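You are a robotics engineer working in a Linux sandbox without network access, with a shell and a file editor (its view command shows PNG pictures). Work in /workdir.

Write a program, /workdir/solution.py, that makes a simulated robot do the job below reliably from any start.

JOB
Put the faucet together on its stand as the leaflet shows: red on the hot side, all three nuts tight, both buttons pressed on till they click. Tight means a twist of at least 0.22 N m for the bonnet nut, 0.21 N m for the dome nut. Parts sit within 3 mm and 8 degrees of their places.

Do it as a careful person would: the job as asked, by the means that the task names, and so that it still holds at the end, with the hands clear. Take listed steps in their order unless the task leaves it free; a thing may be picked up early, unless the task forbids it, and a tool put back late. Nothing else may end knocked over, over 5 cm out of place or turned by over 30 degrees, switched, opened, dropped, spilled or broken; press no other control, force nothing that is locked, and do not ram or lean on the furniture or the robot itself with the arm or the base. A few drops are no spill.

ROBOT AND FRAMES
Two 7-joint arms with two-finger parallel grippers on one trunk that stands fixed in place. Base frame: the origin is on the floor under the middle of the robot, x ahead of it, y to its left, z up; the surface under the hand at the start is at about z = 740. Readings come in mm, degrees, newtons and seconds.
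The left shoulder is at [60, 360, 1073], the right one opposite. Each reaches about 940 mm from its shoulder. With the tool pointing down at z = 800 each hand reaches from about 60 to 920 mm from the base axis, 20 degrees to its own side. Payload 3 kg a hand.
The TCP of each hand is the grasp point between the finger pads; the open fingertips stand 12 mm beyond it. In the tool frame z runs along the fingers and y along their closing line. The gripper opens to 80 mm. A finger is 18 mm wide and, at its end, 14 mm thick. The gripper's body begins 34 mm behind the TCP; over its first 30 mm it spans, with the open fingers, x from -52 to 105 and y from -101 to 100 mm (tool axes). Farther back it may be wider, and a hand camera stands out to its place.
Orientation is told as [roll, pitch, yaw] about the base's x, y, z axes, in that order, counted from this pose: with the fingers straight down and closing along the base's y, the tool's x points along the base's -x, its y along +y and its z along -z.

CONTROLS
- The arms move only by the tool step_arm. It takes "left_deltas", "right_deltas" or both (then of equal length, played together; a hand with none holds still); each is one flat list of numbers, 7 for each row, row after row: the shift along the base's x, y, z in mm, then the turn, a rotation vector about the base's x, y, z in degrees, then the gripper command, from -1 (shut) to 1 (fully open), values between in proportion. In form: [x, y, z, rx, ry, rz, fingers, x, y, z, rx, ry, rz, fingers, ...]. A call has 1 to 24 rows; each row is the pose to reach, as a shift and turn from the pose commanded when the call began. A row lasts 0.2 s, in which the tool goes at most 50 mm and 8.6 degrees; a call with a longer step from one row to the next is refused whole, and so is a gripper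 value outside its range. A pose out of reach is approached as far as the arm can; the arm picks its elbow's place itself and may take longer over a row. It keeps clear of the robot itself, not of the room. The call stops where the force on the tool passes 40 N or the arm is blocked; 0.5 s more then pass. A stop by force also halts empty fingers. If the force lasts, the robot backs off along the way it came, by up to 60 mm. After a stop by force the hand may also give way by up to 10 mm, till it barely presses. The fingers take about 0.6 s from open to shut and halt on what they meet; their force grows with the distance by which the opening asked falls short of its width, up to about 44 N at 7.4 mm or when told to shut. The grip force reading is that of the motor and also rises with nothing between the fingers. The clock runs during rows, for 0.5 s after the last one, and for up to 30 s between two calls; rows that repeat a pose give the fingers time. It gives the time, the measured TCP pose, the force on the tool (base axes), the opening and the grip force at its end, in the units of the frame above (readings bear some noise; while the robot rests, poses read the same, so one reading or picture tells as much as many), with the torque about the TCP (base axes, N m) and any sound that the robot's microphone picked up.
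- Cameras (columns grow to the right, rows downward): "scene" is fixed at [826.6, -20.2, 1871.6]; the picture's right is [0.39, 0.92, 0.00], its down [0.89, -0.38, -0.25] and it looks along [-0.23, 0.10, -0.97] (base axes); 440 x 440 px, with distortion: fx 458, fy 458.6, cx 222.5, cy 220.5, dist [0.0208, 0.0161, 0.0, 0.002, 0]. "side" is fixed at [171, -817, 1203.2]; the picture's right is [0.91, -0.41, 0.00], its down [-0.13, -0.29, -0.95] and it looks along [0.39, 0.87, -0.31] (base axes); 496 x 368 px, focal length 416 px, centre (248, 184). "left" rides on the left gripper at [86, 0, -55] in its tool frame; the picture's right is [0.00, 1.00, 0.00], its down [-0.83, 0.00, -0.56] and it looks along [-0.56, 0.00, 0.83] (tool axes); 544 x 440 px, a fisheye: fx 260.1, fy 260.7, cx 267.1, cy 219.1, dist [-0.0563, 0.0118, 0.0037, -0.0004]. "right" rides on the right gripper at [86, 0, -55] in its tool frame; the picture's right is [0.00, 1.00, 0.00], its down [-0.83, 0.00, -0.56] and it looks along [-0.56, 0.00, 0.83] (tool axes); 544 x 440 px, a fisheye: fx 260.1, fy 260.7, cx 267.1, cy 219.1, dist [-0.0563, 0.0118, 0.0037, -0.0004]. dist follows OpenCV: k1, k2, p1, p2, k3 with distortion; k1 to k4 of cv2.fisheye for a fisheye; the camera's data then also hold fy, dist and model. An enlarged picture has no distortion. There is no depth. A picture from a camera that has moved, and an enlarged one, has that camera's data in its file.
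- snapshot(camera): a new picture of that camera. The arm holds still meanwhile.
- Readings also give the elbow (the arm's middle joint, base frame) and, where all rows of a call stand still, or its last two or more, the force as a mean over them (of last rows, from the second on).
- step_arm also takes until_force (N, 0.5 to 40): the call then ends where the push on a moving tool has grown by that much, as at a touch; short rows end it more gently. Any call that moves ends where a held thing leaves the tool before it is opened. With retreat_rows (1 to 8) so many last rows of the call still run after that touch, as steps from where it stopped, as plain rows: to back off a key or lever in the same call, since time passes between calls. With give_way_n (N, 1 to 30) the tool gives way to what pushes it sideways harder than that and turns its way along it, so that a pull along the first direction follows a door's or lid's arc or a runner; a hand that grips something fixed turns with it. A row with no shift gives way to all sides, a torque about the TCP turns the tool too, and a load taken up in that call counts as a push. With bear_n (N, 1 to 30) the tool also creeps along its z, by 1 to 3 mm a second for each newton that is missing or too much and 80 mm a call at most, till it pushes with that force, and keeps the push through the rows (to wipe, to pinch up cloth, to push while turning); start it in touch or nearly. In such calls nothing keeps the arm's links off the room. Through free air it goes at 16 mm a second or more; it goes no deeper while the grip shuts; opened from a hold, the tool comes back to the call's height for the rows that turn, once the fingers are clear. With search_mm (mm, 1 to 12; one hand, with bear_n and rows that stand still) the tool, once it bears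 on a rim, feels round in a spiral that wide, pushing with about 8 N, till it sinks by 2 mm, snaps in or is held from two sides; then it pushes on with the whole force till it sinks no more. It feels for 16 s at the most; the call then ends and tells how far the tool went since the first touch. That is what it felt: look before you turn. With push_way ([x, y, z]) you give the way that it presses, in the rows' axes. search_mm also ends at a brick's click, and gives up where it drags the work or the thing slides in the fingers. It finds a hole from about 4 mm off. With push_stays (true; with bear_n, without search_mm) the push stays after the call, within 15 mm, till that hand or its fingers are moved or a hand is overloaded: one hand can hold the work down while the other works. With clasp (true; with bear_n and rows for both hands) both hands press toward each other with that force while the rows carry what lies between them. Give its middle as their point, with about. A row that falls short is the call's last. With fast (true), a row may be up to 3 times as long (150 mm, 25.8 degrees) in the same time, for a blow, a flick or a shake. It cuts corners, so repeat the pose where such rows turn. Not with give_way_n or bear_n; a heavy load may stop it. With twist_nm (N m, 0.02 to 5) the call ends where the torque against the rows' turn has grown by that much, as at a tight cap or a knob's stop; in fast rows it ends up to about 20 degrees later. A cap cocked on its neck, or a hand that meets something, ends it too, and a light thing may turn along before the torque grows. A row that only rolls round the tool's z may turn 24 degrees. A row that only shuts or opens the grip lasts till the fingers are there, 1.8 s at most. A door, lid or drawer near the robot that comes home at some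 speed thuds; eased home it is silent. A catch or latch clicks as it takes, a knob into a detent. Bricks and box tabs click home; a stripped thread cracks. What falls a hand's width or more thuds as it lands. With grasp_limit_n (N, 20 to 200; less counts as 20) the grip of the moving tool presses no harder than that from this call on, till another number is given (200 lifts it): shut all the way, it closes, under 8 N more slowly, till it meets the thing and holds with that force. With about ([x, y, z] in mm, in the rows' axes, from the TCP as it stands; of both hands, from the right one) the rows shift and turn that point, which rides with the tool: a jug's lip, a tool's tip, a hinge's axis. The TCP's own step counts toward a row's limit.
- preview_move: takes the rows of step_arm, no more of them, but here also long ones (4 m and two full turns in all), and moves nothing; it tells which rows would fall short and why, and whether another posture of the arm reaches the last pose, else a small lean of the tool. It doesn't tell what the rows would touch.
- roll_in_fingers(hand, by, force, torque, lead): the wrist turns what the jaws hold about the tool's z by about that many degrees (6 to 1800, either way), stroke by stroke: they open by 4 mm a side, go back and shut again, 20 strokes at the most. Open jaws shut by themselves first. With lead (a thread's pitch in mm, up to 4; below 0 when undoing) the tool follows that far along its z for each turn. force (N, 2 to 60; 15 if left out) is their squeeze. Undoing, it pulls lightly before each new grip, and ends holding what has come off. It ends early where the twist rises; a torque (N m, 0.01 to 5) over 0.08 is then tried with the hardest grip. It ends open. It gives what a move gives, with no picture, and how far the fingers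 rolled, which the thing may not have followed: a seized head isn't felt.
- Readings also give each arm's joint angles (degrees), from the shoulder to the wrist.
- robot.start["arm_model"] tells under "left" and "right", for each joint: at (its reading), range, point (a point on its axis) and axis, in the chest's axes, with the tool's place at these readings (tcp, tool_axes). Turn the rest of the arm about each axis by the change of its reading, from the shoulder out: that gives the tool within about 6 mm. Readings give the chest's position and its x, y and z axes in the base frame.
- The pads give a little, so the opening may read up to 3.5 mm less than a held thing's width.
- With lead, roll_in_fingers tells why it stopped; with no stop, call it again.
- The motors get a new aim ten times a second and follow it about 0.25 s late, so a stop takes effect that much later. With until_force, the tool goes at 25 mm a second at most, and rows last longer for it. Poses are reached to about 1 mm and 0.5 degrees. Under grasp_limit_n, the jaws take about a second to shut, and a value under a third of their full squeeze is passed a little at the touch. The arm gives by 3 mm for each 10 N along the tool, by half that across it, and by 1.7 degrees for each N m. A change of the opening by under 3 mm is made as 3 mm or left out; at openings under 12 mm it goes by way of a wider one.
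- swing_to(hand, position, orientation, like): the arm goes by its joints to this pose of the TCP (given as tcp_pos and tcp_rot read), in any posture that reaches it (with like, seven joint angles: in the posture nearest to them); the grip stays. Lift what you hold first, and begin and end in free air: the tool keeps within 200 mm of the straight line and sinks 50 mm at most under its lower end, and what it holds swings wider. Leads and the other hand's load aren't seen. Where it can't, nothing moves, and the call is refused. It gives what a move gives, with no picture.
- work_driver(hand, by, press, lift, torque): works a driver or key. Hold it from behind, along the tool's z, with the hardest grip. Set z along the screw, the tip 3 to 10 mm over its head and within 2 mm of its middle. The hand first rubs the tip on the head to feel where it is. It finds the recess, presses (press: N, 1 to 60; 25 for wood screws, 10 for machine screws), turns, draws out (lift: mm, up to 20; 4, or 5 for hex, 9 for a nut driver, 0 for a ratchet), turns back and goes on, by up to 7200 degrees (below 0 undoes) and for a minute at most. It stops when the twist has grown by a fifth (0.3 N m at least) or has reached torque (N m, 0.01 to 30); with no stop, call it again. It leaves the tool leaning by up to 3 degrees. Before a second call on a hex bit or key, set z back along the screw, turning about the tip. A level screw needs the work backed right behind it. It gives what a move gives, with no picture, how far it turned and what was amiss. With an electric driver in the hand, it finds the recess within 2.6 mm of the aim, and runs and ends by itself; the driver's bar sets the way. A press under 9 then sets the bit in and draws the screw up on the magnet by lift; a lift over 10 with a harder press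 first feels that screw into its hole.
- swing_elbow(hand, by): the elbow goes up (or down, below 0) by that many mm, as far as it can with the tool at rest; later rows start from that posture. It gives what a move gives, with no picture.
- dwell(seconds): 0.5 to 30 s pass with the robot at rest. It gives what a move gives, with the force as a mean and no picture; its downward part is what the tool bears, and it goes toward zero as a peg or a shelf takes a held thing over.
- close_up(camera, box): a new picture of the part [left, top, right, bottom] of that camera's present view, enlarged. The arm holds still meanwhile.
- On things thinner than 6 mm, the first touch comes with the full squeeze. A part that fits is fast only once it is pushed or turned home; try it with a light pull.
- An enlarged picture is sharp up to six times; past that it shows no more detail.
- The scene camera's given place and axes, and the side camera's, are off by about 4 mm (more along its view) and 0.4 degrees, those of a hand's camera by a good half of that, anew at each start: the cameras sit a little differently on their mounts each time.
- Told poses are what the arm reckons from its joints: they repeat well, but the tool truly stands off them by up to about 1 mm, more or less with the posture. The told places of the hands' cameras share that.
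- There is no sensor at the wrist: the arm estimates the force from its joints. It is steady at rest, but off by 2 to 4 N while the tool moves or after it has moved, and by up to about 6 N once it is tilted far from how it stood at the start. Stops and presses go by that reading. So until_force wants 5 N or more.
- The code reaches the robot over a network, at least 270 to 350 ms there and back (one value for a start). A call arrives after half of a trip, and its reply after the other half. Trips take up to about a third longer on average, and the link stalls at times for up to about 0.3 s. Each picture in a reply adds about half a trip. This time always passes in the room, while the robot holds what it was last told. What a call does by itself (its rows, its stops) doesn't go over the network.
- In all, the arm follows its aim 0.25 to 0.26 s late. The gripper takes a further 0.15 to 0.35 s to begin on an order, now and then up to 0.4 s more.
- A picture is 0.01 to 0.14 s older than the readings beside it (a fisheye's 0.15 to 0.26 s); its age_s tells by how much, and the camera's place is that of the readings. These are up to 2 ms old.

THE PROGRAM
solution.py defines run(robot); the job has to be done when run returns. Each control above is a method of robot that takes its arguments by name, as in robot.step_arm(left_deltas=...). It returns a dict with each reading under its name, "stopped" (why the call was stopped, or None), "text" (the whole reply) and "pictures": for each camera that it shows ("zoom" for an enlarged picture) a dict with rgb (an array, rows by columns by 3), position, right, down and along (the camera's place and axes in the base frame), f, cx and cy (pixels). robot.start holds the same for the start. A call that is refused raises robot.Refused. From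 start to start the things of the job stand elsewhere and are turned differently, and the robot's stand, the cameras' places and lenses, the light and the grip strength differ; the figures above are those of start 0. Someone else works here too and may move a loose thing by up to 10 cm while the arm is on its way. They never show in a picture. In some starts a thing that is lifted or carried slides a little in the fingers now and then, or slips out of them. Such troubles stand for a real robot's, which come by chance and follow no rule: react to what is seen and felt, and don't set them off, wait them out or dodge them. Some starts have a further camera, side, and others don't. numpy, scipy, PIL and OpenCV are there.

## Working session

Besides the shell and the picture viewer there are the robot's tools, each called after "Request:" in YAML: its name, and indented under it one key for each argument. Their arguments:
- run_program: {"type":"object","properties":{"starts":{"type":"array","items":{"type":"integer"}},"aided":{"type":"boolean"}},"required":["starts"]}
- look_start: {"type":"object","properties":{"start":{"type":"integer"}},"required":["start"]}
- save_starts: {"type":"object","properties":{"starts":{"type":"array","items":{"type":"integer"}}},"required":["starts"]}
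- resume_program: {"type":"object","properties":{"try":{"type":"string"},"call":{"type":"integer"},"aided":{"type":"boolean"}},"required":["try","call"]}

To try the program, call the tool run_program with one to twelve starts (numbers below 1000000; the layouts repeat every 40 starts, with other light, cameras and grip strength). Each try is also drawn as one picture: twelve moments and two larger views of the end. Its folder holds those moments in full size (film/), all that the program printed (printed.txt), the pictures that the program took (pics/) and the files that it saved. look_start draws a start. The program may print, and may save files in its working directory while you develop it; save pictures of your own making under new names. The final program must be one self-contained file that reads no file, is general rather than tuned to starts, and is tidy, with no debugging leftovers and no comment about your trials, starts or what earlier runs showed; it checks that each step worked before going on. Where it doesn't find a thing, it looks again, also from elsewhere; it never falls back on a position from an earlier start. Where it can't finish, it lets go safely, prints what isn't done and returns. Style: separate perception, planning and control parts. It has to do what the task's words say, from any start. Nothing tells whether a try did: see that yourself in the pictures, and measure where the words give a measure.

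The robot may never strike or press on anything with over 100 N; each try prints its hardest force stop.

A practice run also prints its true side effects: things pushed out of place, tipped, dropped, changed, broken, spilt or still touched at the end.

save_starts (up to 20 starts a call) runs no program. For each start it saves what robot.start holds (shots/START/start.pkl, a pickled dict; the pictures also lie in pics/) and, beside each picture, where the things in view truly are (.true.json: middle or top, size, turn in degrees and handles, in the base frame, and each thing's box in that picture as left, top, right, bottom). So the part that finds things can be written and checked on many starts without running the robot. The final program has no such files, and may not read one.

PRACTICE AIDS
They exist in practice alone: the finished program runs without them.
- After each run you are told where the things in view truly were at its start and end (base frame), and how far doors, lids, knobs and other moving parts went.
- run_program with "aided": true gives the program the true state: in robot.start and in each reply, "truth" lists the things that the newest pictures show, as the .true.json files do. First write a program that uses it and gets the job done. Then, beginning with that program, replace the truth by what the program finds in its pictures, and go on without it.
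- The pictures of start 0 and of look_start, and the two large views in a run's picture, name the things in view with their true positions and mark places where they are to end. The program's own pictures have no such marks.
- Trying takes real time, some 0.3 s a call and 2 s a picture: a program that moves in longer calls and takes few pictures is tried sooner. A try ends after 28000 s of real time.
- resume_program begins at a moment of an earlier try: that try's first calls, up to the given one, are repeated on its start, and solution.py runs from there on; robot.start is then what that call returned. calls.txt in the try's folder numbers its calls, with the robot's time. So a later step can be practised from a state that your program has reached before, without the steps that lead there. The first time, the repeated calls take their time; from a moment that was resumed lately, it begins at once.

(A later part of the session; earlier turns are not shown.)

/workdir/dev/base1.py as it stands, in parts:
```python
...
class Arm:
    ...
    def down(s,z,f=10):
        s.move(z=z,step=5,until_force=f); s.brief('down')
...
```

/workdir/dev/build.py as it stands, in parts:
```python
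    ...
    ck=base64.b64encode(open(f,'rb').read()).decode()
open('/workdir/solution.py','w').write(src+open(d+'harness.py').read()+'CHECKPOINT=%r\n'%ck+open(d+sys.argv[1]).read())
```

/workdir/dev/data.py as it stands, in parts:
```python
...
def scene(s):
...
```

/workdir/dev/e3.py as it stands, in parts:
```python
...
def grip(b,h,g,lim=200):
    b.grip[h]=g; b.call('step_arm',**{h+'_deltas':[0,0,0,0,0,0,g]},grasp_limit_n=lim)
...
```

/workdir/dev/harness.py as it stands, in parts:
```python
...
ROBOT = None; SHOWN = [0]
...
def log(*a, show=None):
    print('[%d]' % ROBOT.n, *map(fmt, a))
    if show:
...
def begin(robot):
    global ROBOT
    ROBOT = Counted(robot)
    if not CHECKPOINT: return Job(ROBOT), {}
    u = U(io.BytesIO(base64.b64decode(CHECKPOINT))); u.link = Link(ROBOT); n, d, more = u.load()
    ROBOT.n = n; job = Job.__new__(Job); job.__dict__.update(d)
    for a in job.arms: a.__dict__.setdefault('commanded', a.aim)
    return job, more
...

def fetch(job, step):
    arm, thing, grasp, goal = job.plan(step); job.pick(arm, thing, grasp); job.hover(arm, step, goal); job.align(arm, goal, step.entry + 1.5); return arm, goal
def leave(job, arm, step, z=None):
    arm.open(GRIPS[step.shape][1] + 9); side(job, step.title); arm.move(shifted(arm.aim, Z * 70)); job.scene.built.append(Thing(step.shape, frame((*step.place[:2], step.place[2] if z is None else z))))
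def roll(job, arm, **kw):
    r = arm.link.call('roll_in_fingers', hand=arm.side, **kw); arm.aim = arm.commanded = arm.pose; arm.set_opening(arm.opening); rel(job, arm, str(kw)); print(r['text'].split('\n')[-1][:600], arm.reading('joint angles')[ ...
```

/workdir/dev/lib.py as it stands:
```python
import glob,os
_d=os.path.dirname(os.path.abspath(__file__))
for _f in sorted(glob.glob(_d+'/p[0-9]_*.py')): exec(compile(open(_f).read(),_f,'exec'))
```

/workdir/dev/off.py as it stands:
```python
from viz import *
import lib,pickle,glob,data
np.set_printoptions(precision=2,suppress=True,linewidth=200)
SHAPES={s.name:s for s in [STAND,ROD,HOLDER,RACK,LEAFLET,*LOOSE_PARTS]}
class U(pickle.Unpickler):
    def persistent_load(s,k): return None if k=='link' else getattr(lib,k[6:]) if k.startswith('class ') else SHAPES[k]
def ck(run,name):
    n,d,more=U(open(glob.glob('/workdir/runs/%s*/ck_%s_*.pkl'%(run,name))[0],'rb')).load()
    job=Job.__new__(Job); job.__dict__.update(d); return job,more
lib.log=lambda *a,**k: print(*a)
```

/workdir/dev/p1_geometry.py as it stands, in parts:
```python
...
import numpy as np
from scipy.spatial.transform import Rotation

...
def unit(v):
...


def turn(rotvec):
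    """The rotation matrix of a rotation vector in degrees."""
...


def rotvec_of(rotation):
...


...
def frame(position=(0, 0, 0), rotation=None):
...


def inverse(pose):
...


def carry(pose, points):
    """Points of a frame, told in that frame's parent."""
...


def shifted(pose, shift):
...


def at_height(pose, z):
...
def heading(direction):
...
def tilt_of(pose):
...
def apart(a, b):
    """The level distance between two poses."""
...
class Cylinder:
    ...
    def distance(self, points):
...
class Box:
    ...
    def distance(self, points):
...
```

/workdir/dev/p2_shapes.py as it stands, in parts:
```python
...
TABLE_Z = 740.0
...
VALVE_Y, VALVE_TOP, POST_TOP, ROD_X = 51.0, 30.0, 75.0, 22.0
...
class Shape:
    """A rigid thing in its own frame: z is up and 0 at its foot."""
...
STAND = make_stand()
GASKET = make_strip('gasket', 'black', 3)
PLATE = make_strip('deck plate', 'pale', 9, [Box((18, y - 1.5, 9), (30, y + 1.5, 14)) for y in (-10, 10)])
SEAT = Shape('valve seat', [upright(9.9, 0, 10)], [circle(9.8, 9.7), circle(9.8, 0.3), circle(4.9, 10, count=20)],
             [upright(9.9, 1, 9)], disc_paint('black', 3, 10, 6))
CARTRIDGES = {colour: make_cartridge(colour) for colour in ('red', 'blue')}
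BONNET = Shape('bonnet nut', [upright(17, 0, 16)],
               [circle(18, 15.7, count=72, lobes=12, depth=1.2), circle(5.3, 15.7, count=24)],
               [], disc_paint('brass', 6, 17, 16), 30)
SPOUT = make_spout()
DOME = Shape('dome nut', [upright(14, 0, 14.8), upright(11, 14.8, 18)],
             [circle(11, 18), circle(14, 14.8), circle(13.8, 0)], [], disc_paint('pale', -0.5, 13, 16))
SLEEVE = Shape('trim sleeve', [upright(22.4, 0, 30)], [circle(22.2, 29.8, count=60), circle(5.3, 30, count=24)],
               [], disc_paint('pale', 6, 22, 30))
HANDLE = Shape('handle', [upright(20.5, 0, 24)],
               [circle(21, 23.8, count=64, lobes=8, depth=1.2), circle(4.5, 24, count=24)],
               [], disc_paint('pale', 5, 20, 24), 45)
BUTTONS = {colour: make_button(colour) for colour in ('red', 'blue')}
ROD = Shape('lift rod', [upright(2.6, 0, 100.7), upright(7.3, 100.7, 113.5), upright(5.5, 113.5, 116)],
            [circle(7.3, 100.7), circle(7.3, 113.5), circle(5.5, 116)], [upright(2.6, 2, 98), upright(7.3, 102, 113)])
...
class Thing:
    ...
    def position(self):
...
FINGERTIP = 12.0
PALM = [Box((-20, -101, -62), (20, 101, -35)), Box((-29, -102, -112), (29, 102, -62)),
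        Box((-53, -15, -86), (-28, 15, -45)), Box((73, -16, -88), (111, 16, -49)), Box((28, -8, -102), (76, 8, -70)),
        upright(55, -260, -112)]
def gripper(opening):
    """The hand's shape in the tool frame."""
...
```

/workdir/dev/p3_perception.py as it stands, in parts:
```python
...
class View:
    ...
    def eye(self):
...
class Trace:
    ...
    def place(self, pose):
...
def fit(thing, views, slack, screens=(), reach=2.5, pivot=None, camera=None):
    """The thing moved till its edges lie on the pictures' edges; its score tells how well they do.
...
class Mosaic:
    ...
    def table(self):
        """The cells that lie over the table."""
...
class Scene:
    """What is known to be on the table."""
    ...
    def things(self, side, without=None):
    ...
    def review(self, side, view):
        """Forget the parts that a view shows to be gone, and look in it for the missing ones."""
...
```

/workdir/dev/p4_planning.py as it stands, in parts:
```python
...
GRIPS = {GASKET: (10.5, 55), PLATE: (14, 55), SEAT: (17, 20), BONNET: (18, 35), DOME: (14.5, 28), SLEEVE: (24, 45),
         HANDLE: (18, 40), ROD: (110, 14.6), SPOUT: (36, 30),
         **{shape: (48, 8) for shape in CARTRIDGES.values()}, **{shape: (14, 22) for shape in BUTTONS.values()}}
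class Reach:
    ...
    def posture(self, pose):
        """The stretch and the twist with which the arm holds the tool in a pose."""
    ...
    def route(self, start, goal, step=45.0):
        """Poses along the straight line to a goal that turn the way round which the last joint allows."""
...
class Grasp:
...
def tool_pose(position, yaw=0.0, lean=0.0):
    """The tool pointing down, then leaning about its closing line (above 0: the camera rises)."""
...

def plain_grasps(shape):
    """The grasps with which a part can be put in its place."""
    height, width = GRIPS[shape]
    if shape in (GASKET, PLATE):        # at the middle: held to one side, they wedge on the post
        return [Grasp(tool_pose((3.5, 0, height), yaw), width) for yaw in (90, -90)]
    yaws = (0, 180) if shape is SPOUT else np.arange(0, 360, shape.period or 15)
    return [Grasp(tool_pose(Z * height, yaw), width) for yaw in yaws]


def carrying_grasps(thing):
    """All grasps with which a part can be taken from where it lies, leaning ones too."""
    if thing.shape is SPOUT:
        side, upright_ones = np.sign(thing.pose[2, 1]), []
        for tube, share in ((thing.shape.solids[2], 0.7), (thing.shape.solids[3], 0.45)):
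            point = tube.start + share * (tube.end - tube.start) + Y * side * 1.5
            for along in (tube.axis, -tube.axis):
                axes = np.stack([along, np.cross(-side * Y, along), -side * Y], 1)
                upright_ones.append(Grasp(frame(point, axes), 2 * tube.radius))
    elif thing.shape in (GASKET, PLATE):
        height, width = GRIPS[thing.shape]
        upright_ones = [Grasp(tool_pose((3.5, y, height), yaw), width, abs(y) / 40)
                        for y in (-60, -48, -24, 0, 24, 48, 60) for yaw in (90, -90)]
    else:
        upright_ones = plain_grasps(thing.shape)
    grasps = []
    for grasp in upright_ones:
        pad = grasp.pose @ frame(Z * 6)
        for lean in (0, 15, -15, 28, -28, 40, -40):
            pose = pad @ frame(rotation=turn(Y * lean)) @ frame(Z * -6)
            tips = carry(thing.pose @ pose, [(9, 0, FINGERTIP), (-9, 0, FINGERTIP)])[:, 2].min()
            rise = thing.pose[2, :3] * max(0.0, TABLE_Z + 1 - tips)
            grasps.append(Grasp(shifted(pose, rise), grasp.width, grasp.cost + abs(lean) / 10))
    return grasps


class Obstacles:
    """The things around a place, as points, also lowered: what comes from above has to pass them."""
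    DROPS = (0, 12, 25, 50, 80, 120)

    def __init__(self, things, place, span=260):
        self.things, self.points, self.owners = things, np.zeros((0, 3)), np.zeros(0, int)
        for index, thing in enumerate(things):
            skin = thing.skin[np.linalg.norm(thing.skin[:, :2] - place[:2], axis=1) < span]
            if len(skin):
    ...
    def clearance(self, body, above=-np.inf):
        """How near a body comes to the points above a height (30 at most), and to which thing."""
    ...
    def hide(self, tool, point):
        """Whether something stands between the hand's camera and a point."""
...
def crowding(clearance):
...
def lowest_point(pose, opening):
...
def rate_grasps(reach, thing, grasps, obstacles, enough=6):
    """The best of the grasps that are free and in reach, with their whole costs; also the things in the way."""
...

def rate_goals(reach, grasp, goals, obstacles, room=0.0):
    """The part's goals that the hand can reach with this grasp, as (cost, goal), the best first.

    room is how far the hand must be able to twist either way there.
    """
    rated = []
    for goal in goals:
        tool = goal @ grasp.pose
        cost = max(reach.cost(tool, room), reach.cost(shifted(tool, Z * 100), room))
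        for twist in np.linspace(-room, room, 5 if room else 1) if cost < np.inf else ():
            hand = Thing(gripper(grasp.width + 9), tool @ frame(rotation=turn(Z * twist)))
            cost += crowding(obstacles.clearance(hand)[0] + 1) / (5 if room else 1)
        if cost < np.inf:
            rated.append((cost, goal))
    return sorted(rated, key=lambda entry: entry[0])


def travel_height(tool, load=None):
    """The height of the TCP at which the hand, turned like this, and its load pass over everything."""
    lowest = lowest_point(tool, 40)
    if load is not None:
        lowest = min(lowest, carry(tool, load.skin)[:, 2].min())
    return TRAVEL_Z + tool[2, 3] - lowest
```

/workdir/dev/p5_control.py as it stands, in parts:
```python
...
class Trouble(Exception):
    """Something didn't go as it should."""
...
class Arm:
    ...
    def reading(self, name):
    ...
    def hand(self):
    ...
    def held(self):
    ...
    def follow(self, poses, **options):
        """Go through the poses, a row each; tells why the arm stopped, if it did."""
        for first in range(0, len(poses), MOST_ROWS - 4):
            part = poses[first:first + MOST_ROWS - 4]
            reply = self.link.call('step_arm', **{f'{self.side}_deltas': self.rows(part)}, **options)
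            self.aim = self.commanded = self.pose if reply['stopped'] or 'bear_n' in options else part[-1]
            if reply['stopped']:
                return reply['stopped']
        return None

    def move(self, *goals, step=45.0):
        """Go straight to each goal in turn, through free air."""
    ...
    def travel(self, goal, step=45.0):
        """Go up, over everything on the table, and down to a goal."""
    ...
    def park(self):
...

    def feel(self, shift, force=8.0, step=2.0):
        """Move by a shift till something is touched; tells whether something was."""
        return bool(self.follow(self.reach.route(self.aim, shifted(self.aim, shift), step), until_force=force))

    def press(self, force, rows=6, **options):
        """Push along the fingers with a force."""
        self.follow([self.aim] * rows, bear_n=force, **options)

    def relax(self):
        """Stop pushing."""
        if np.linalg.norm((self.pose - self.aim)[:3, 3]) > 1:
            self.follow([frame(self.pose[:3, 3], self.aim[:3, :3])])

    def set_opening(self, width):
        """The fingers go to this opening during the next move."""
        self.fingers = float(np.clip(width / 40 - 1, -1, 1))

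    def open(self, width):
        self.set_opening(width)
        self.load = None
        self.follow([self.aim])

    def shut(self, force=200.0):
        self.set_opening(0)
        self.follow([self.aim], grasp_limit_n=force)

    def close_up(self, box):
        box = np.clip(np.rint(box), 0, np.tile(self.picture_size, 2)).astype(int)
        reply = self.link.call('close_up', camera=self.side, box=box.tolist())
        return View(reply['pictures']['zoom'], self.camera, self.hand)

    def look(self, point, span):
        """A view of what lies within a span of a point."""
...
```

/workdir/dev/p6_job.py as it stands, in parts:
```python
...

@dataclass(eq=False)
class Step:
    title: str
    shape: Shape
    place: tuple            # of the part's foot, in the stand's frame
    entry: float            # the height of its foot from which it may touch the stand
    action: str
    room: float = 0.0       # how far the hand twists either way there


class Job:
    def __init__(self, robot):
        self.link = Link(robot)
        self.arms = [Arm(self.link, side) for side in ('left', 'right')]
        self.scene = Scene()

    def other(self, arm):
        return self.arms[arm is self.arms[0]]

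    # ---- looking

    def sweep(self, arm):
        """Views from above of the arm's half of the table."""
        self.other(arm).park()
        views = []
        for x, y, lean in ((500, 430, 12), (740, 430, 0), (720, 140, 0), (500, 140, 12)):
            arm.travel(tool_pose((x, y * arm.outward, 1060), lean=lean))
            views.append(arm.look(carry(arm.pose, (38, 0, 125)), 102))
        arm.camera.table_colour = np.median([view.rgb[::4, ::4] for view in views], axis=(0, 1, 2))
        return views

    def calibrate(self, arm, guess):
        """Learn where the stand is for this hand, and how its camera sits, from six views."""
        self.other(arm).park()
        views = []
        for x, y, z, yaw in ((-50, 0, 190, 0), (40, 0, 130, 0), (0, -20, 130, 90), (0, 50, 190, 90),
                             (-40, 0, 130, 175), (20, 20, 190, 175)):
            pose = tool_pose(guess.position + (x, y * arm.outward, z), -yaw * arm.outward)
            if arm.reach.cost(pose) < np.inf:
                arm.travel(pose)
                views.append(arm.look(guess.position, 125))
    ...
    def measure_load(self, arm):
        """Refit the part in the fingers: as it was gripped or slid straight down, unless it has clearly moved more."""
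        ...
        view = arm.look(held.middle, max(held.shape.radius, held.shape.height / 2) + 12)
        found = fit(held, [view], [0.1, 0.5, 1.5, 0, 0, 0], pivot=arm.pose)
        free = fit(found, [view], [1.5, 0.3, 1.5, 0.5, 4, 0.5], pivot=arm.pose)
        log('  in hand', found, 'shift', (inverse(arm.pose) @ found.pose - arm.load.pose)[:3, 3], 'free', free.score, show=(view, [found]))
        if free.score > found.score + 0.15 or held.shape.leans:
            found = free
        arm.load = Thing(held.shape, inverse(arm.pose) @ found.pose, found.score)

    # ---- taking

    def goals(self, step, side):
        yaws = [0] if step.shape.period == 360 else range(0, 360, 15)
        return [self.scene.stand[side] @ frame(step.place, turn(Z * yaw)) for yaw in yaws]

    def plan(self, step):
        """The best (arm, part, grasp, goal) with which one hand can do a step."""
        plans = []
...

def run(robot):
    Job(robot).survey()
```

Request:
resume_program:
  try: "031_start0"
  call: 207
  aided: true

```text
start 0: the program crashed; ended at 558 s after 145 calls; force stops 0; side effects: none; picture: runs/032_start0/film.png
truly, at the start (base frame, mm): deck gasket middle [729.0, 328.0, 759.0], turned -94.0 degrees; deck plate middle [539.0, 391.0, 747.0], turned 46.0 degrees; valve seat middle [673.0, 426.0, 745.0], turned 22.0 degrees; red cartridge middle [468.0, 116.0, 770.0], turned -121.0 degrees; trim sleeve middle [666.0, -260.0, 755.0], turned 88.0 degrees; faucet handle middle [392.0, -95.0, 752.0], turned -36.0 degrees; valve seat middle [560.0, 262.0, 745.0], turned 29.0 degrees; blue cartridge middle [645.0, -94.0, 770.0], turned 158.0 degrees; trim sleeve middle [747.0, -335.0, 755.0], turned 8.0 degrees; faucet handle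 middle [585.0, -205.0, 752.0], turned 114.0 degrees; faucet spout middle [720.0, 98.0, 753.0], turned 54.0 degrees; lift rod middle [815.0, -111.0, 810.0], turned -61.0 degrees; bonnet nut middle [387.0, 250.0, 748.0], turned -113.0 degrees; red index button middle [513.0, 84.0, 745.0], turned 154.0 degrees; bonnet nut middle [830.0, 103.0, 748.0], turned -7.0 degrees; blue index button middle [443.0, 40.0, 745.0], turned 124.0 degrees
truly, at the end (base frame, mm): deck gasket middle [629.0, 49.0, 792.0], turned -90.0 degrees; deck plate middle [628.0, 50.0, 800.0], turned -90.0 degrees; red cartridge middle [626.0, 101.0, 833.0], turned -123.0 degrees; trim sleeve middle [666.0, -260.0, 755.0], turned 88.0 degrees; faucet handle middle [392.0, -95.0, 752.0], turned -36.0 degrees; valve seat middle [625.0, 101.0, 799.0], turned 14.0 degrees; blue cartridge middle [625.0, -1.0, 833.0], turned 153.0 degrees; trim sleeve middle [747.0, -335.0, 755.0], turned 8.0 degrees; faucet handle middle [585.0, -205.0, 752.0], turned 114.0 degrees; faucet spout middle [720.0, 98.0, 753.0], turned 54.0 degrees; lift rod middle [815.0, -111.0, 810.0], turned -61.0 degrees; bonnet nut middle [625.0, 101.0, 820.0], turned 139.0 degrees; red index button middle [513.0, 84.0, 745.0], turned 154.0 degrees; bonnet nut middle [830.0, 103.0, 748.0], turned -7.0 degrees; blue index button middle [443.0, 40.0, 745.0], turned 124.0 degrees; dome nut middle [512.0, 34.0, 749.0], turned -7.0 degrees
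 y-29.9 t0.4 s0.78 shift [-0.12 -0.1   0.37] free 0.88
[224]   aligned 2 [-0.12 -0.18 -0.74] [-0.   -0.3   0.09]
[231]     drive [ 0.38  0.02 16.96] [ 0.  -0.2  8.4] False
[232] sank 26.96
[241]   stroke 0 35.00 [-0.7  0.   2.7] 0.06/0.0 -0.07/-0.3 0.14/-0.1 0.15/0.0 -0.01/0.1 0.06/-0.1 [(824.0, 60.0)]
[250]   stroke 1 35.00 [-0.1 -0.3 -0.1] 0.05/0.2 0.06/-0.2 0.18/-0.1 0.17/0.0 0.14/0.1 0.03/-0.1 [(823.0, -30.0)]
[259]   stroke 2 35.00 [0.1 2.5 0.3] 0.12/-0.2 -0.03/0.0 0.10/-0.3 -0.01/-0.3 0.07/-0.3 -0.02/-0.3 [(823.0, -120.0)]
[268]   stroke 3 34.90 [-0.2 -0.1 -0.5] 0.05/-0.1 -0.05/-0.1 0.08/-0.1 0.06/0.0 0.06/-0.2 -0.06/0.0 [(822.0, 149.0)]
[277]   stroke 4 34.90 [ 2.  -0.6 -0.3] 0.08/0.0 -0.03/-0.2 0.15/0.0 0.00/-0.3 -0.10/0.0 0.02/0.0 [(822.0, 59.0)]
[286]   stroke 5 34.90 [ 1.6 -0.9 -0.1] -0.02/-0.3 0.09/-0.3 0.00/-0.3 0.09/-0.5 0.05/-0.3 0.09/-0.1 [(822.0, -31.0)]
[295]   stroke 6 34.90 [ 2.2 -0.1  0.3] 0.11/-0.1 -0.04/-0.3 0.05/-0.2 0.09/-0.2 0.05/-0.4 0.05/-0.2 [(821.0, -121.0)]
[304]   stroke 7 34.90 [0.2 0.8 1.1] 0.00/-0.3 0.06/-0.1 -0.08/-0.4 -0.01/0.0 0.00/-0.2 0.08/-0.2 [(821.0, 149.0)]
[313]   stroke 8 34.90 [ 0.4 -0.4  0.9] -0.08/-0.2 0.03/0.0 -0.04/-0.2 0.06/-0.1 0.22/0.0 0.06/0.0 [(821.0, 58.0)]
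[322]   stroke 9 34.90 [ 0.1 -1.5 -1.2] -0.02/-0.1 -0.04/-0.1 -0.08/-0.4 0.08/-0.1 -0.05/-0.2 0.07/-0.1 [(820.0, -32.0)]
[331]   stroke 10 34.90 [ 0.3  0.3 -0.7] 0.06/-0.1 -0.04/-0.1 -0.02/-0.4 0.12/-0.1 -0.07/0.1 0.00/-0.3 [(820.0, -122.0)]
[340]   stroke 11 34.90 [ 0.3 -1.  -0.4] -0.02/0.1 0.06/-0.1 -0.21/0.0 0.12/0.0 0.15/0.2 0.58/1.0 [(820.0, 149.0)]
[349]   stroke 12 35.30 [1.  0.5 0.8] 0.44/0.4 0.52/1.0 0.14/0.2 0.29/0.6 0.51/0.9 0.32/0.4 [(819.0, 139.0)]
[351] side [('bonnet nut', [625.0, 101.0, 820.0], 139.0, 0, [812.0, 828.0])]
Traceback (most recent call last):
  File "solution.py", line 1424, in run
    step=Step('nut',BONNET,(0,y,21.5),73,'',45); arm,goal=fetch(job,step)
                                                          ~~~~~^^^^^^^^^^
  File "solution.py", line 1415, in fetch
    arm, thing, grasp, goal = job.plan(step); job.pick(arm, thing, grasp); job.hover(arm, step, goal); job.align(arm, goal, step.entry + 1.5); return arm, goal
    ^^^^^^^^^^^^^^^^^^^^^^^
TypeError: cannot unpack non-iterable NoneType object
```

```bash
cd /workdir/dev
cat > t16.py <<'EOF'
from off import *
job,_=ck('031','cartridges')
def pair(side,x,lean,pitch,h):
    tube=SPOUT.solids[3]; p=tube.start+(x-tube.start[0])/tube.axis[0]*tube.axis+Y*1.5
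    pick=frame(p,np.stack([tube.axis,np.cross(-Y,tube.axis),-Y],1))
    take=tool_pose(Z*h,180)@frame(rotation=turn(Y*lean))
    return pick,take
for x in (-76,-82,-88):
  for lean in (0,-10,-15,-20):
    pick,take=pair(0,x,lean,0,36)
    A,B=Thing(gripper(30),pick),Thing(gripper(42),take)
    print(x,lean,take[:3,2].round(2),'gap %.1f'%B.distance(A.skin).min(), 'spout-palm %.1f'%Thing(Shape('p',PALM),take).distance(SPOUT.skin).min())
for picker in (0,1):
    P,R=job.arms[picker],job.arms[1-picker]; o=P.outward
    for cx in (400,450,500,550):
      for z in (980,1050):
        rot=np.stack([X*o,unit((0,o,1)),unit((0,-o,1))],1); S=frame((cx,0,z),rot)@frame((40,0,-40))
        pick,take=pair(0,-82,-10,0,36)
        print(P.side,cx,z,np.round(P.reach.posture(S@pick)),np.round(R.reach.posture(S@take)))
EOF
python t16.py
```

```text
-76 0 [ 0.  0. -1.] gap 0.2 spout-palm 21.7
-76 -10 [-0.17  0.   -0.98] gap 14.2 spout-palm 19.6
-76 -15 [-0.26  0.   -0.97] gap 15.8 spout-palm 18.6
-76 -20 [-0.34  0.   -0.94] gap 16.9 spout-palm 17.7
-82 0 [ 0.  0. -1.] gap 4.8 spout-palm 21.7
-82 -10 [-0.17  0.   -0.98] gap 19.0 spout-palm 19.6
-82 -15 [-0.26  0.   -0.97] gap 21.8 spout-palm 18.6
-82 -20 [-0.34  0.   -0.94] gap 22.4 spout-palm 17.7
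-88 0 [ 0.  0. -1.] gap 9.7 spout-palm 21.7
-88 -10 [-0.17  0.   -0.98] gap 23.2 spout-palm 19.6
-88 -15 [-0.26  0.   -0.97] gap 26.7 spout-palm 18.6
-88 -20 [-0.34  0.   -0.94] gap 27.8 spout-palm 17.7
left 400 980 [307.  59.] [394. 135.]
left 400 1050 [317.  70.] [404. 128.]
left 450 980 [345.  57.] [437. 135.]
left 450 1050 [356.  67.] [447. 128.]
left 500 980 [385.  55.] [480. 135.]
left 500 1050 [396.  64.] [490. 129.]
left 550 980 [427.  55.] [525. 134.]
left 550 1050 [437.  63.] [534. 128.]
right 400 980 [372. 141.] [290.  48.]
right 400 1050 [383. 132.] [290.  65.]
right 450 980 [413. 142.] [325.  45.]
right 450 1050 [424. 134.] [327.  59.]
right 500 980 [456. 142.] [363.  44.]
right 500 1050 [466. 135.] [366.  56.]
right 550 980 [499. 141.] [402.  44.]
right 550 1050 [509. 135.] [407.  54.]
```

```bash
cd /workdir/dev; python - <<'EOF'
s=open('p4_planning.py').read()
a=s.index('def plain_grasps('); b=s.index('class Obstacles')
s=s[:a]+'''def plain_grasps(shape):
    """The grasps with which a part can be put in its place."""
    height, width = GRIPS[shape]
    if shape in (GASKET, PLATE):        # at the middle: held to one side, they wedge on the post
        return [Grasp(tool_pose((3.5, 0, height), yaw), width) for yaw in (90, -90)]
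    if shape is SPOUT:                  # leaning away from the hand that holds the tube
        return [Grasp(tool_pose(Z * height, 180, -10), width)]
    return [Grasp(tool_pose(Z * height, yaw), width) for yaw in range(0, 360, 15)]


def tube_grasp(spout, index=3, share=0.63, way=1):
    """From above on a lying spout's tube; with way 1 the camera is on the outlet's side."""
    up, tube = Y * np.sign(spout.pose[2, 1]), SPOUT.solids[index]
    axes = np.stack([way * tube.axis, np.cross(-up, way * tube.axis), -up], 1)
    return Grasp(frame(tube.start + share * (tube.end - tube.start) + 1.5 * up, axes), 2 * tube.radius)


def carrying_grasps(thing):
    """All grasps with which a part can be taken from where it lies, leaning ones too."""
    if thing.shape is SPOUT:
        upright_ones = [tube_grasp(thing, *spot, way) for spot in ((2, 0.45), (2, 0.8), (3, 0.5)) for way in (1, -1)]
    elif thing.shape in (GASKET, PLATE):
        height, width = GRIPS[thing.shape]
        upright_ones = [Grasp(tool_pose((3.5, y, height), yaw), width, abs(y) / 40)
                        for y in (-60, -48, -24, 0, 24, 48, 60) for yaw in (90, -90)]
    else:
        upright_ones = plain_grasps(thing.shape)
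    grasps = []
    for grasp in upright_ones:
        pad = grasp.pose @ frame(Z * 6)
        for lean in (0, 15, -15, 28, -28, 40, -40):
            pose = pad @ frame(rotation=turn(Y * lean)) @ frame(Z * -6)
            tips = carry(thing.pose @ pose, [(9, 0, FINGERTIP), (-9, 0, FINGERTIP)])[:, 2].min()
            rise = thing.pose[2, :3] * max(0.0, TABLE_Z + 1 - tips)
            grasps.append(Grasp(shifted(pose, rise), grasp.width, grasp.cost + abs(lean) / 10))
    return grasps


'''+s[b:]
a=s.index('def rate_goals('); b=s.index('def travel_height(')
s=s[:a]+'''def tool_cost(reach, tool, opening, obstacles, room=0.0):
    """How awkward it is to come down to a pose, and to twist by room degrees either way there."""
    cost = max(reach.cost(tool, room), reach.cost(shifted(tool, Z * 100), room))
    if cost == np.inf or lowest_point(tool, opening) < TABLE_Z - 1:
        return np.inf
    hands = [Thing(gripper(opening), tool @ frame(rotation=turn(Z * twist))) for twist in {-room, 0, room}]
    return cost + crowding(min(obstacles.clearance(hand)[0] for hand in hands) + 1)


'''+s[b:]
s+='''

@dataclass(eq=False)
class Step:
    """A step of the leaflet. Heights are over the deck."""
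    title: str
    shape: Shape
    place: tuple            # of the part's foot, in the stand's frame
    entry: float            # from this height down, its foot may touch the stand
    rim: float              # its foot has to get past this height, where the fit is close
    release: float          # the hand takes its foot down to this height
    force: float            # with this force at most
    top: float = 0.0        # the height of the face that is pressed once it is home
    straddle: float = 0.0   # the opening of the fingers that press it
    screwed: bool = False

    @property
    def part(self):
        return Thing(self.shape, frame(self.place))


def both_sides(title, shapes, foot, *numbers, **more):
    return [Step(f'{title} on the {side} side', shape, (0, y, foot), *numbers, **more)
            for side, y, shape in zip(('hot', 'cold'), (VALVE_Y, -VALVE_Y), shapes)]


STEPS = [
    Step('the gasket', GASKET, (0, 0, 0), 75, 63, 26.5, 34, 3, 21),
    Step('the deck plate', PLATE, (0, 0, 3), 75, 63, 26.5, 14, 12, 21),
    *both_sides('the valve seat', [SEAT] * 2, 4, 30, 30, 25, 8),
    *both_sides('the cartridge', CARTRIDGES.values(), 14, 30, 30, 14, 30, 73),
    *both_sides('the bonnet nut', [BONNET] * 2, 21.5, 73, 73, 26.5, 8, 37.5, 14, screwed=True),
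    Step('the spout', SPOUT, (0, 0, 12), 75, 63, 12, 30, 61, 14),
    Step('the dome nut', DOME, (0, 0, 61), 75, 75, 68, 8, 79, screwed=True),
    *both_sides('the trim sleeve', [SLEEVE] * 2, 12, 73, 38, 12, 25, 42, 14),
    *both_sides('the handle', [HANDLE] * 2, 42, 73, 73, 42, 30, 66, 14),
    *both_sides('the button', BUTTONS.values(), 66, 73, 73, 66, 25, 77),
    Step('the lift rod', ROD, (ROD_X, 0, -20), 31, 31, -20, 15),
]


@dataclass(eq=False)
class Errand:
    """A hand takes a part with a grasp."""
    cost: float
    side: str
    thing: Thing
    grasp: Grasp


def cheapest(options):
    """Of (cost, ...) entries the one that costs least; an infinite cost if there is none."""
    return min(options, key=lambda option: option[0], default=(np.inf, None))


def opposite(side):
    return 'right' if side == 'left' else 'left'


class Planner:
    """Chooses hands, grasps and poses from what is known of the scene."""

    def __init__(self, scene, reaches):
        self.scene, self.reaches = scene, reaches

    def obstacles(self, side, place, without=None, more=()):
        return Obstacles([*self.scene.things(side, without), *more], place)

    def grasps(self, side, thing, grasps, more=()):
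        return rate_grasps(self.reaches[side], thing, grasps, self.obstacles(side, thing.position, thing, more))

    def goal(self, side, step, grasp, thing=None):
        """(cost, pose) in which a hand best brings a part to its place."""
        stand = self.scene.stand[side]
        goals = [stand @ frame((*step.place[:2], step.release))]
        if step.shape.period < 360:
            own = heading(-grasp.pose[:3, 0])
            goals = [goals[0] @ frame(rotation=turn(Z * (yaw - own))) for yaw in range(0, 360, 30)]
        obstacles = self.obstacles(side, goals[0][:3, 3], thing)
        return cheapest([(tool_cost(self.reaches[side], goal @ grasp.pose, grasp.width + 9, obstacles, 45 * step.screwed)
                          + 2 * obstacles.hide(goal @ grasp.pose, goal[:3, 3] + Z * step.shape.height), goal)
                         for goal in goals])

    def meeting(self, side, grasp):
        """(cost, pose) in which a hand that holds the spout's tube best offers the hub to the other hand."""
        outward, up = (1 if side == 'left' else -1), -np.sign(grasp.pose[1, 2])
        axes = np.stack([up * outward * X, up * unit((0, outward, 1)), unit((0, -outward, 1))], 1)
        poses = [frame((x, 0, 1010), turn(Z * yaw) @ axes) @ frame((40, 0, -40))
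                 for x in (500, 560) for yaw in range(-30, 31, 15)]
        taking = plain_grasps(SPOUT)[0].pose
        return cheapest([(self.reaches[side].cost(pose @ grasp.pose) + self.reaches[opposite(side)].cost(pose @ taking),
                          pose) for pose in poses])

    def fetching(self, step):
        """The best errand that gets a step's part to its place, if there is one."""
        errands = []
        for thing in [thing for thing in self.scene.loose if thing.shape is step.shape]:
            for side in self.reaches:
                if thing.shape is SPOUT:
                    for grasp in self.grasps(side, thing, [tube_grasp(thing)])[0]:
                        rest = self.meeting(side, grasp)[0] + self.goal(opposite(side), step, plain_grasps(SPOUT)[0], thing)[0]
                        errands.append(Errand(grasp.cost + rest, side, thing, grasp))
                    continue
                for grasp in self.grasps(side, thing, plain_grasps(thing.shape))[0][:2 if thing.shape.leans else 1]:
                    errands.append(Errand(grasp.cost + self.goal(side, step, grasp, thing)[0], side, thing, grasp))
        return min((errand for errand in errands if errand.cost < np.inf), key=lambda errand: errand.cost, default=None)

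    def finished_faucet(self, side):
        return [Thing(step.shape, self.scene.stand[side] @ step.part.pose) for step in STEPS if step.shape is not ROD]

    def free_spots(self, side, thing):
        """Places near the robot with room for a part and a hand, the best first."""
        others = [*self.scene.things(side, thing), *self.finished_faucet(side)]
        taken = cKDTree(np.vstack([other.skin[:, :2] for other in others]))
        spots = np.stack(np.meshgrid(np.arange(390, 640, 20), np.arange(-400, 401, 20), [TABLE_Z]), -1).reshape(-1, 3)
        room = taken.query(spots[:, :2])[0] - np.linalg.norm((thing.shape.skin - thing.shape.middle)[:, :2], axis=1).max()
        costs = np.abs(spots[:, 1]) / 200 + spots[:, 0] / 400 - np.minimum(room, 70) / 25
        useful = (room > 15) & (np.linalg.norm(spots - thing.middle, axis=1) > 60)
        return spots[useful][np.argsort(costs[useful])]

    def resting_place(self, side, thing, grasp):
        """(cost, pose) in which a hand best sets a part down."""
        shape = thing.shape
        rest = max(shape.rests, key=lambda pose: pose[2, :3] @ thing.pose[2, :3])
        rest = shifted(rest, -carry(rest, shape.middle) * (X + Y))
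        for spot in self.free_spots(side, thing)[:12]:
            obstacles = self.obstacles(side, spot, thing)
            poses = [frame(spot, turn(Z * yaw)) @ rest
                     for yaw in (range(-60, 61, 30) if shape is SPOUT else range(0, 360, 30))]
            best = cheapest([(tool_cost(self.reaches[side], pose @ grasp.pose, grasp.opening, obstacles), pose)
                             for pose in poses])
            if best[0] < np.inf:
                return best
        return np.inf, None

    def shifting(self, things, depth=2):
        """The best errand that moves one of the things to a free spot, or else one of those in their way."""
        errands, blockers = [], []
        for thing in things:
            for side in self.reaches:
                grasps, in_the_way = self.grasps(side, thing, carrying_grasps(thing))
                blockers += in_the_way
                for grasp in grasps:
                    cost = self.resting_place(side, thing, grasp)[0]
                    if cost < np.inf:
                        errands.append(Errand(grasp.cost + cost, side, thing, grasp))
                        break
        blockers = [thing for thing in self.scene.loose if thing in blockers and thing.shape not in (ROD, GASKET)]
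        if not errands and blockers and depth:
            return self.shifting(blockers, depth - 1)
        return min(errands, key=lambda errand: errand.cost, default=None)

    def shut_in(self):
        """The loose parts that the spout would keep the hands from."""
        return [thing for thing in self.scene.loose if thing.shape not in (SPOUT, ROD)
                and np.linalg.norm(thing.position - self.scene.stand['right'][:3, 3]) < 260
                and not any(self.grasps(side, thing, plain_grasps(thing.shape), self.finished_faucet(side))[0]
                            for side in self.reaches)]

    def way_out(self, side, thing):
        """The least level shift that takes a lying part out from under the deck's edge."""
        stand = self.scene.stand[side]
        skin, (low, high) = carry(inverse(stand), thing.skin), STAND.solids[0].bounds
        skin = skin[skin[:, 2] < low[2]]
        shifts = [length * way for length in range(0, 60, 3) for way in (X, -X, Y, -Y)]
        return next((stand[:3, :3] @ shift for shift in shifts
                     if not np.all((skin + shift > low - 2.5)[:, :2] & (skin + shift < high + 2.5)[:, :2], 1).any()), 0 * X)

    def pressing(self, step):
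        """(cost, side, pose) in which a hand's fingertips best press on a part that is home."""
        options = []
        for side, reach in self.reaches.items():
            spot = self.scene.stand[side] @ frame((*step.place[:2], step.top))
            if step.shape in (GASKET, PLATE):       # leaning, so that the hand's body clears the post
                tools = [spot @ tool_pose(0 * Z, yaw, 45) @ frame((9, 0, -FINGERTIP)) for yaw in (180, 165, 195, 0, 15, -15)]
                obstacles = Obstacles(self.scene.furniture + self.scene.loose, spot[:3, 3])
            else:
                tools = [spot @ tool_pose(Z * FINGERTIP, yaw) for yaw in range(0, 360, 30)]
                obstacles = Obstacles([thing for thing in self.scene.things(side)
                                       if thing.shape is STAND and step.place[1] or apart(thing.pose, spot) > 10], spot[:3, 3])
            options += [(tool_cost(reach, tool, step.straddle, obstacles) + index / 100, side, tool)
                        for index, tool in enumerate(tools)]
        return cheapest(options)
'''
open('p4_planning.py','w').write(s)
s=open('p1_geometry.py').read()
s=s.replace("from scipy.spatial.transform","from scipy.spatial import cKDTree\nfrom scipy.spatial.transform")
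open('p1_geometry.py','w').write(s)
s=open('p5_control.py').read()
a=s.index('    def feel('); b=s.index('    def relax(')
s=s[:a]+'''    def feel(self, shift, force=8.0, step=2.0):
        """Move by a shift till something is touched; tells whether something was."""
        start = self.aim
        stopped = self.follow(self.reach.route(start, shifted(start, shift), step), until_force=force)
        if stopped and 'line' in stopped:
            way = unit(shift)
            self.aim = self.commanded = shifted(start, way * (way @ (self.pose - start)[:3, 3]))
        return bool(stopped)

    def drive(self, tool, force):
        """Push the tool straight down to a pose, as far as a force takes it; tells how far it fell short."""
        rest = self.reading('force')[2]
        for _ in range(int((self.pose - tool)[2, 3] / 8) + 8):
            miss, spare = (tool - self.pose)[:3, 3], force - (self.reading('force')[2] - rest)
            if miss[2] > -0.5 or spare < 1:
                break
            depth = max(miss[2], -10 if spare > 5 else -0.4 * spare)
            if self.feel(np.append(np.clip(0.7 * miss[:2], -0.8, 0.8), depth), max(5.0, spare), 1.5):
                break
        log('    drive', (self.pose - tool)[:3, 3], self.reading('force'))
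        self.relax()
        return (self.pose - tool)[2, 3]

'''+s[b:]
s=s.replace("if reply['stopped'] or 'bear_n' in options else","if reply['stopped'] else")
s=s.replace('''    def close_up(self''','''    def grip(self, thing, width):
        """Shut the fingers on a thing."""
        self.shut()
        if not width - 4.5 < self.opening < width + 2.5:
            raise Trouble(f'the fingers missed the {thing.shape.name}')

    def close_up(self''')
open('p5_control.py','w').write(s)
s=open('p6_job.py').read()
a=s.index('@dataclass(eq=False)'); b=s.index('class Job:')
s=s[:a]+s[b:]
s=s.replace('''        self.scene = Scene()

''','''        self.scene = Scene()
        self.planner = Planner(self.scene, {arm.side: arm.reach for arm in self.arms})

    def arm(self, side):
        return self.arms[side == 'right']

''')
a=s.index('    # ---- taking'); b=s.index('def run(robot)')
s=s[:a]+'''    # ---- taking and setting down

    def close_on(self, arm, thing, grasp):
        """Grip a thing, which the fingers centre between them."""
        arm.grip(thing, grasp.width)
        load = inverse(arm.pose) @ thing.pose
        load[1, 3] -= carry(load, grasp.pose[:3, 3])[1] if thing.shape.leans else load[1, 3]
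        arm.load = Thing(thing.shape, load)
        log('  gripped', arm.opening, arm.reading('gripper_force'))
        self.measure_load(arm)

    def pick(self, errand):
        """Take a part from where it lies; gives the arm that holds it."""
        arm, thing, grasp = self.arm(errand.side), errand.thing, errand.grasp
        planned, tool = thing.pose, thing.pose @ grasp.pose
        log('pick', thing, arm.side, 'yaw %.0f lean %.0f cost' % (heading(-tool[:3, 0]), 180 - tilt_of(tool)), errand.cost)

        def sight(views):
            views = [*views, arm.look(thing.middle, max(thing.shape.radius, thing.shape.height / 2) + 15)]
            self.locate(arm, thing, views)
            now = thing.pose @ grasp.pose if thing.shape.leans else shifted(tool, (thing.pose - planned)[:3, 3])
            if apart(now, tool) > 5 or np.linalg.norm(rotvec_of(now[:3, :3] @ tool[:3, :3].T)) > 10:
                raise Trouble(f'the {thing.shape.name} has moved')
            return views, now

        self.other(arm).park()
        arm.set_opening(grasp.opening)
        arm.travel(at_height(tool, travel_height(tool)))
        self.scene.review(arm.side, arm.look(thing.middle, 130))
        if thing not in self.scene.loose:
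            raise Trouble(f'the {thing.shape.name} is not where it was')
        views, aim = sight([])
        drop = max(thing.skin[:, 2].max() - lowest_point(aim, grasp.opening), 0) + 6
        arm.move(shifted(aim, Z * (drop + 15)), shifted(aim, Z * drop))
        views, aim = sight(views)
        arm.move(shifted(aim, Z * drop))
        if arm.feel(-Z * drop, 12, 4) and arm.pose[2, 3] > aim[2, 3] + 2.5:
            raise Trouble(f'the fingers met something beside the {thing.shape.name}')
        if not thing.shape.leans:
            sight(views)
        self.scene.loose.remove(thing)
        self.close_on(arm, thing, grasp)
        way_out = self.planner.way_out(arm.side, thing)
        if way_out.any():
            arm.move(shifted(arm.aim, Z * 2), shifted(arm.aim, Z * 2 + way_out), step=8)
        arm.move(shifted(arm.aim, Z * 30), step=15)
        return arm

    def set_down(self, arm):
        """Put the held part on a free spot of the table."""
        self.measure_load(arm)
        width = arm.opening + 2
        cost, pose = self.planner.resting_place(arm.side, arm.held, Grasp(inverse(arm.load.pose), width))
        if cost == np.inf:
            raise Trouble(f'there is no room for the {arm.load.shape.name}')
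        log('set down at', pose[:3, 3])
        arm.travel(shifted(pose, Z * 60) @ inverse(arm.load.pose))
        self.measure_load(arm)
        tool = pose @ inverse(arm.load.pose)
        arm.move(shifted(tool, Z * 8), step=20)
        arm.drive(shifted(tool, -Z * 3), 6)
        self.scene.loose.append(Thing(arm.load.shape, pose))
        arm.open(width + 10)
        arm.move(shifted(arm.aim, Z * 60), step=20)

    def hand_over(self, giver):
        """Pass the spout, held by its tube, to the other hand, which takes it by the hub; gives that arm."""
        taker, grasp = self.other(giver), plain_grasps(SPOUT)[0]
        self.measure_load(giver)
        cost, pose = self.planner.meeting(giver.side, Grasp(inverse(giver.load.pose), giver.opening))
        if cost == np.inf:
            raise Trouble('the hands can not meet')
        giver.travel(pose @ inverse(giver.load.pose))
        self.measure_load(giver)
        spout, views = giver.held, []
        taker.set_opening(grasp.opening)
        for distance in (90, 35):
            taker.travel(spout.pose @ grasp.pose @ frame(-Z * distance))
            views.append(taker.look(carry(spout.pose, (-20, 0, 30)), 70))
            spout = fit(spout, views, [2, 2, 2, 2, 2, 2], [giver.hand], 4)
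            log('  offered', spout, (inverse(giver.held.pose) @ spout.pose)[:3, 3], show=(views[-1], [spout], [giver.hand]))
        if spout.score < 0.3:
            raise Trouble('the spout was not seen in the other hand')
        tool = spout.pose @ grasp.pose
        taker.move(tool @ frame(-Z * 30), tool, step=10)
        taker.grip(spout, grasp.width)
        giver.open(giver.opening + 14)
        giver.move(giver.aim @ frame(-Z * 70), step=20)
        self.close_on(taker, spout, grasp)
        giver.park()
        return taker

    def fetch(self, step):
        """Take a step's part so that it can be put in its place; gives the arm that holds it."""
        for _ in range(6):
            shut_in = self.planner.shut_in() if step.shape is SPOUT else []
            errand = self.planner.shifting(shut_in)
            if errand is None:
                errand = self.planner.fetching(step)
                if errand:
                    arm = self.pick(errand)
                    return self.hand_over(arm) if step.shape is SPOUT else arm
                errand = self.planner.shifting([thing for thing in self.scene.loose if thing.shape is step.shape])
            if errand is None:
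                break
            self.set_down(self.pick(errand))
        raise Trouble(f'no hand can take the {step.shape.name}')

    # ---- putting on

    def height(self, arm):
        """Of the held part's foot over the deck."""
        return arm.held.position[2] - self.scene.stand[arm.side][2, 3]

    def tool_for(self, arm, goal, height):
        """The tool's pose that holds the part over its goal, with its foot at a height over the deck."""
        return at_height(goal, self.scene.stand[arm.side][2, 3] + height) @ inverse(arm.load.pose)

    def align(self, arm, goal, height):
        tool = self.tool_for(arm, goal, height)
        for _ in range(5):
            arm.move(shifted(tool, Z * 4), tool, step=4)
            if apart(arm.held.pose, goal) < 0.35:
                break
        log('  aligned', _, (arm.pose - tool)[:3, 3], rotvec_of((inverse(goal) @ arm.held.pose)[:3, :3]))

    def sink(self, arm, goal, height, force):
        """Push the held part down to a height, as far as a force takes it; tells the height that it got to."""
        return height + arm.drive(self.tool_for(arm, goal, height), force)

    def hover(self, arm, step):
        """Carry the held part over its place and check it there; gives its goal."""
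        cost, goal = self.planner.goal(arm.side, step, Grasp(inverse(arm.load.pose), arm.opening))
        if cost == np.inf:
            raise Trouble(f'the {step.shape.name} is held so that it can not be put on')
        arm.travel(self.tool_for(arm, goal, step.entry + 10))
        self.measure_load(arm)
        return goal

    def press(self, step, force):
        """Press on a part with the fingertips; tells how far above its proper height it stays."""
        cost, *plan = self.planner.pressing(step)
        if cost == np.inf:
            raise Trouble(f'there is no room to press the {step.shape.name}')
        arm, tool = self.arm(plan[0]), plan[1]
        self.other(arm).park()
        arm.set_opening(step.straddle)
        arm.travel(shifted(tool, Z * 75))
        arm.move(shifted(tool, Z * (step.release - step.place[2] + 10)), step=15)
        proud = arm.drive(shifted(tool, -Z * 4), force) - 4
        arm.move(shifted(tool, Z * 75))
        log('  pressed', step.title, arm.side, proud)
        return proud

    def screw(self, arm, step, lowest):
        """Turn a nut down, a quarter turn at a time, till it is tight."""
        start, width = arm.aim, arm.opening
        for stroke in range(24):
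            def at(angle):
                return at_height(start, max(start[2, 3] - 0.5 - 1.5 * (stroke * 90 + 45 + angle) / 360, lowest)) @ \\
                    frame(rotation=turn(Z * angle))
            arm.open(width + 9)
            arm.move(at(-45))
            arm.shut()
            twists = []
            for angle in range(-30, 46, 15):
                arm.follow([at(angle - 7.5), at(angle)])
                lag = rotvec_of(at(angle)[:3, :3].T @ arm.pose[:3, :3])[2]
                twists.append((float(arm.reading('wrist_torque')[2]), -lag))
            log('  stroke', stroke, arm.opening, ' '.join('%.2f/%.1f' % t for t in twists), [(t['centre'][2], t['yaw']) for t in ROBOT.last.get('truth', []) if 'nut' in t['name'] and np.hypot(*(t['centre'] - arm.pose[:3, 3])[:2]) < 10])
            if np.mean([t[0] for t in twists]) > 0.25:
                return


'''+s[b:]
open('p6_job.py','w').write(s)
s=open('harness.py').read()
s=s.replace("    for a in job.arms: a.__dict__","    job.planner = Planner(job.scene, {a.side: a.reach for a in job.arms})\n    for a in job.arms: a.__dict__")
a=s.index('def fetch(job'); b=s.index('def roll(')
s=s[:a]+'''def fetch(job, step):
    arm = job.fetch(step); goal = job.hover(arm, step); job.align(arm, goal, step.entry + 1.5); return arm, goal
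def leave(job, arm, step):
    arm.open(GRIPS[step.shape][1] + 9); side(job, step.shape.name.split()[-1]); arm.move(shifted(arm.aim, Z * 70)); job.scene.built.append(step.part)
'''
open('harness.py','w').write(s)
s=open('off.py').read()
s=s.replace("job.__dict__.update(d); return","job.__dict__.update(d); job.planner=Planner(job.scene,{a.side:a.reach for a in job.arms}); return")
open('off.py','w').write(s)
EOF
cat > t16.py <<'EOF'
from off import *
import time
job,_=ck('031','cartridges'); P=job.planner
for step in STEPS[6:]:
    t=time.time(); e=P.fetching(step); how='direct'
    if step.shape is SPOUT: print('shut in',[x.shape.name for x in P.shut_in()])
    if not e: e=P.shifting([x for x in job.scene.loose if x.shape is step.shape]); how='shift'
    tool=e.thing.pose@e.grasp.pose; pr=P.pressing(step) if step.top else (0,0,np.eye(4))
    print(step.title,how,e.side,'%.1f'%e.cost,'yaw %.0f lean %.0f'%(heading(-tool[:3,0]),180-tilt_of(tool)),'press %.1f'%pr[0],pr[1],'%.0f'%heading(-pr[2][:3,0]),'%.1fs'%(time.time()-t))
    job.scene.loose.remove(e.thing); job.scene.built.append(step.part)
EOF
python t16.py
```

```text
the bonnet nut on the hot side direct left 2.4 yaw -69 lean 0 press 1.5 left -60 0.8s
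the bonnet nut on the cold side shift left 5.1 yaw -5 lean 15 press 1.5 right 90 0.8s
shut in ['red button', 'dome nut']Traceback (most recent call last):
  File "/workdir/dev/t16.py", line 8, in <module>
    tool=e.thing.pose@e.grasp.pose; pr=P.pressing(step) if step.top else (0,0,np.eye(4))
         ^^^^^^^
AttributeError: 'NoneType' object has no attribute 'thing'
```

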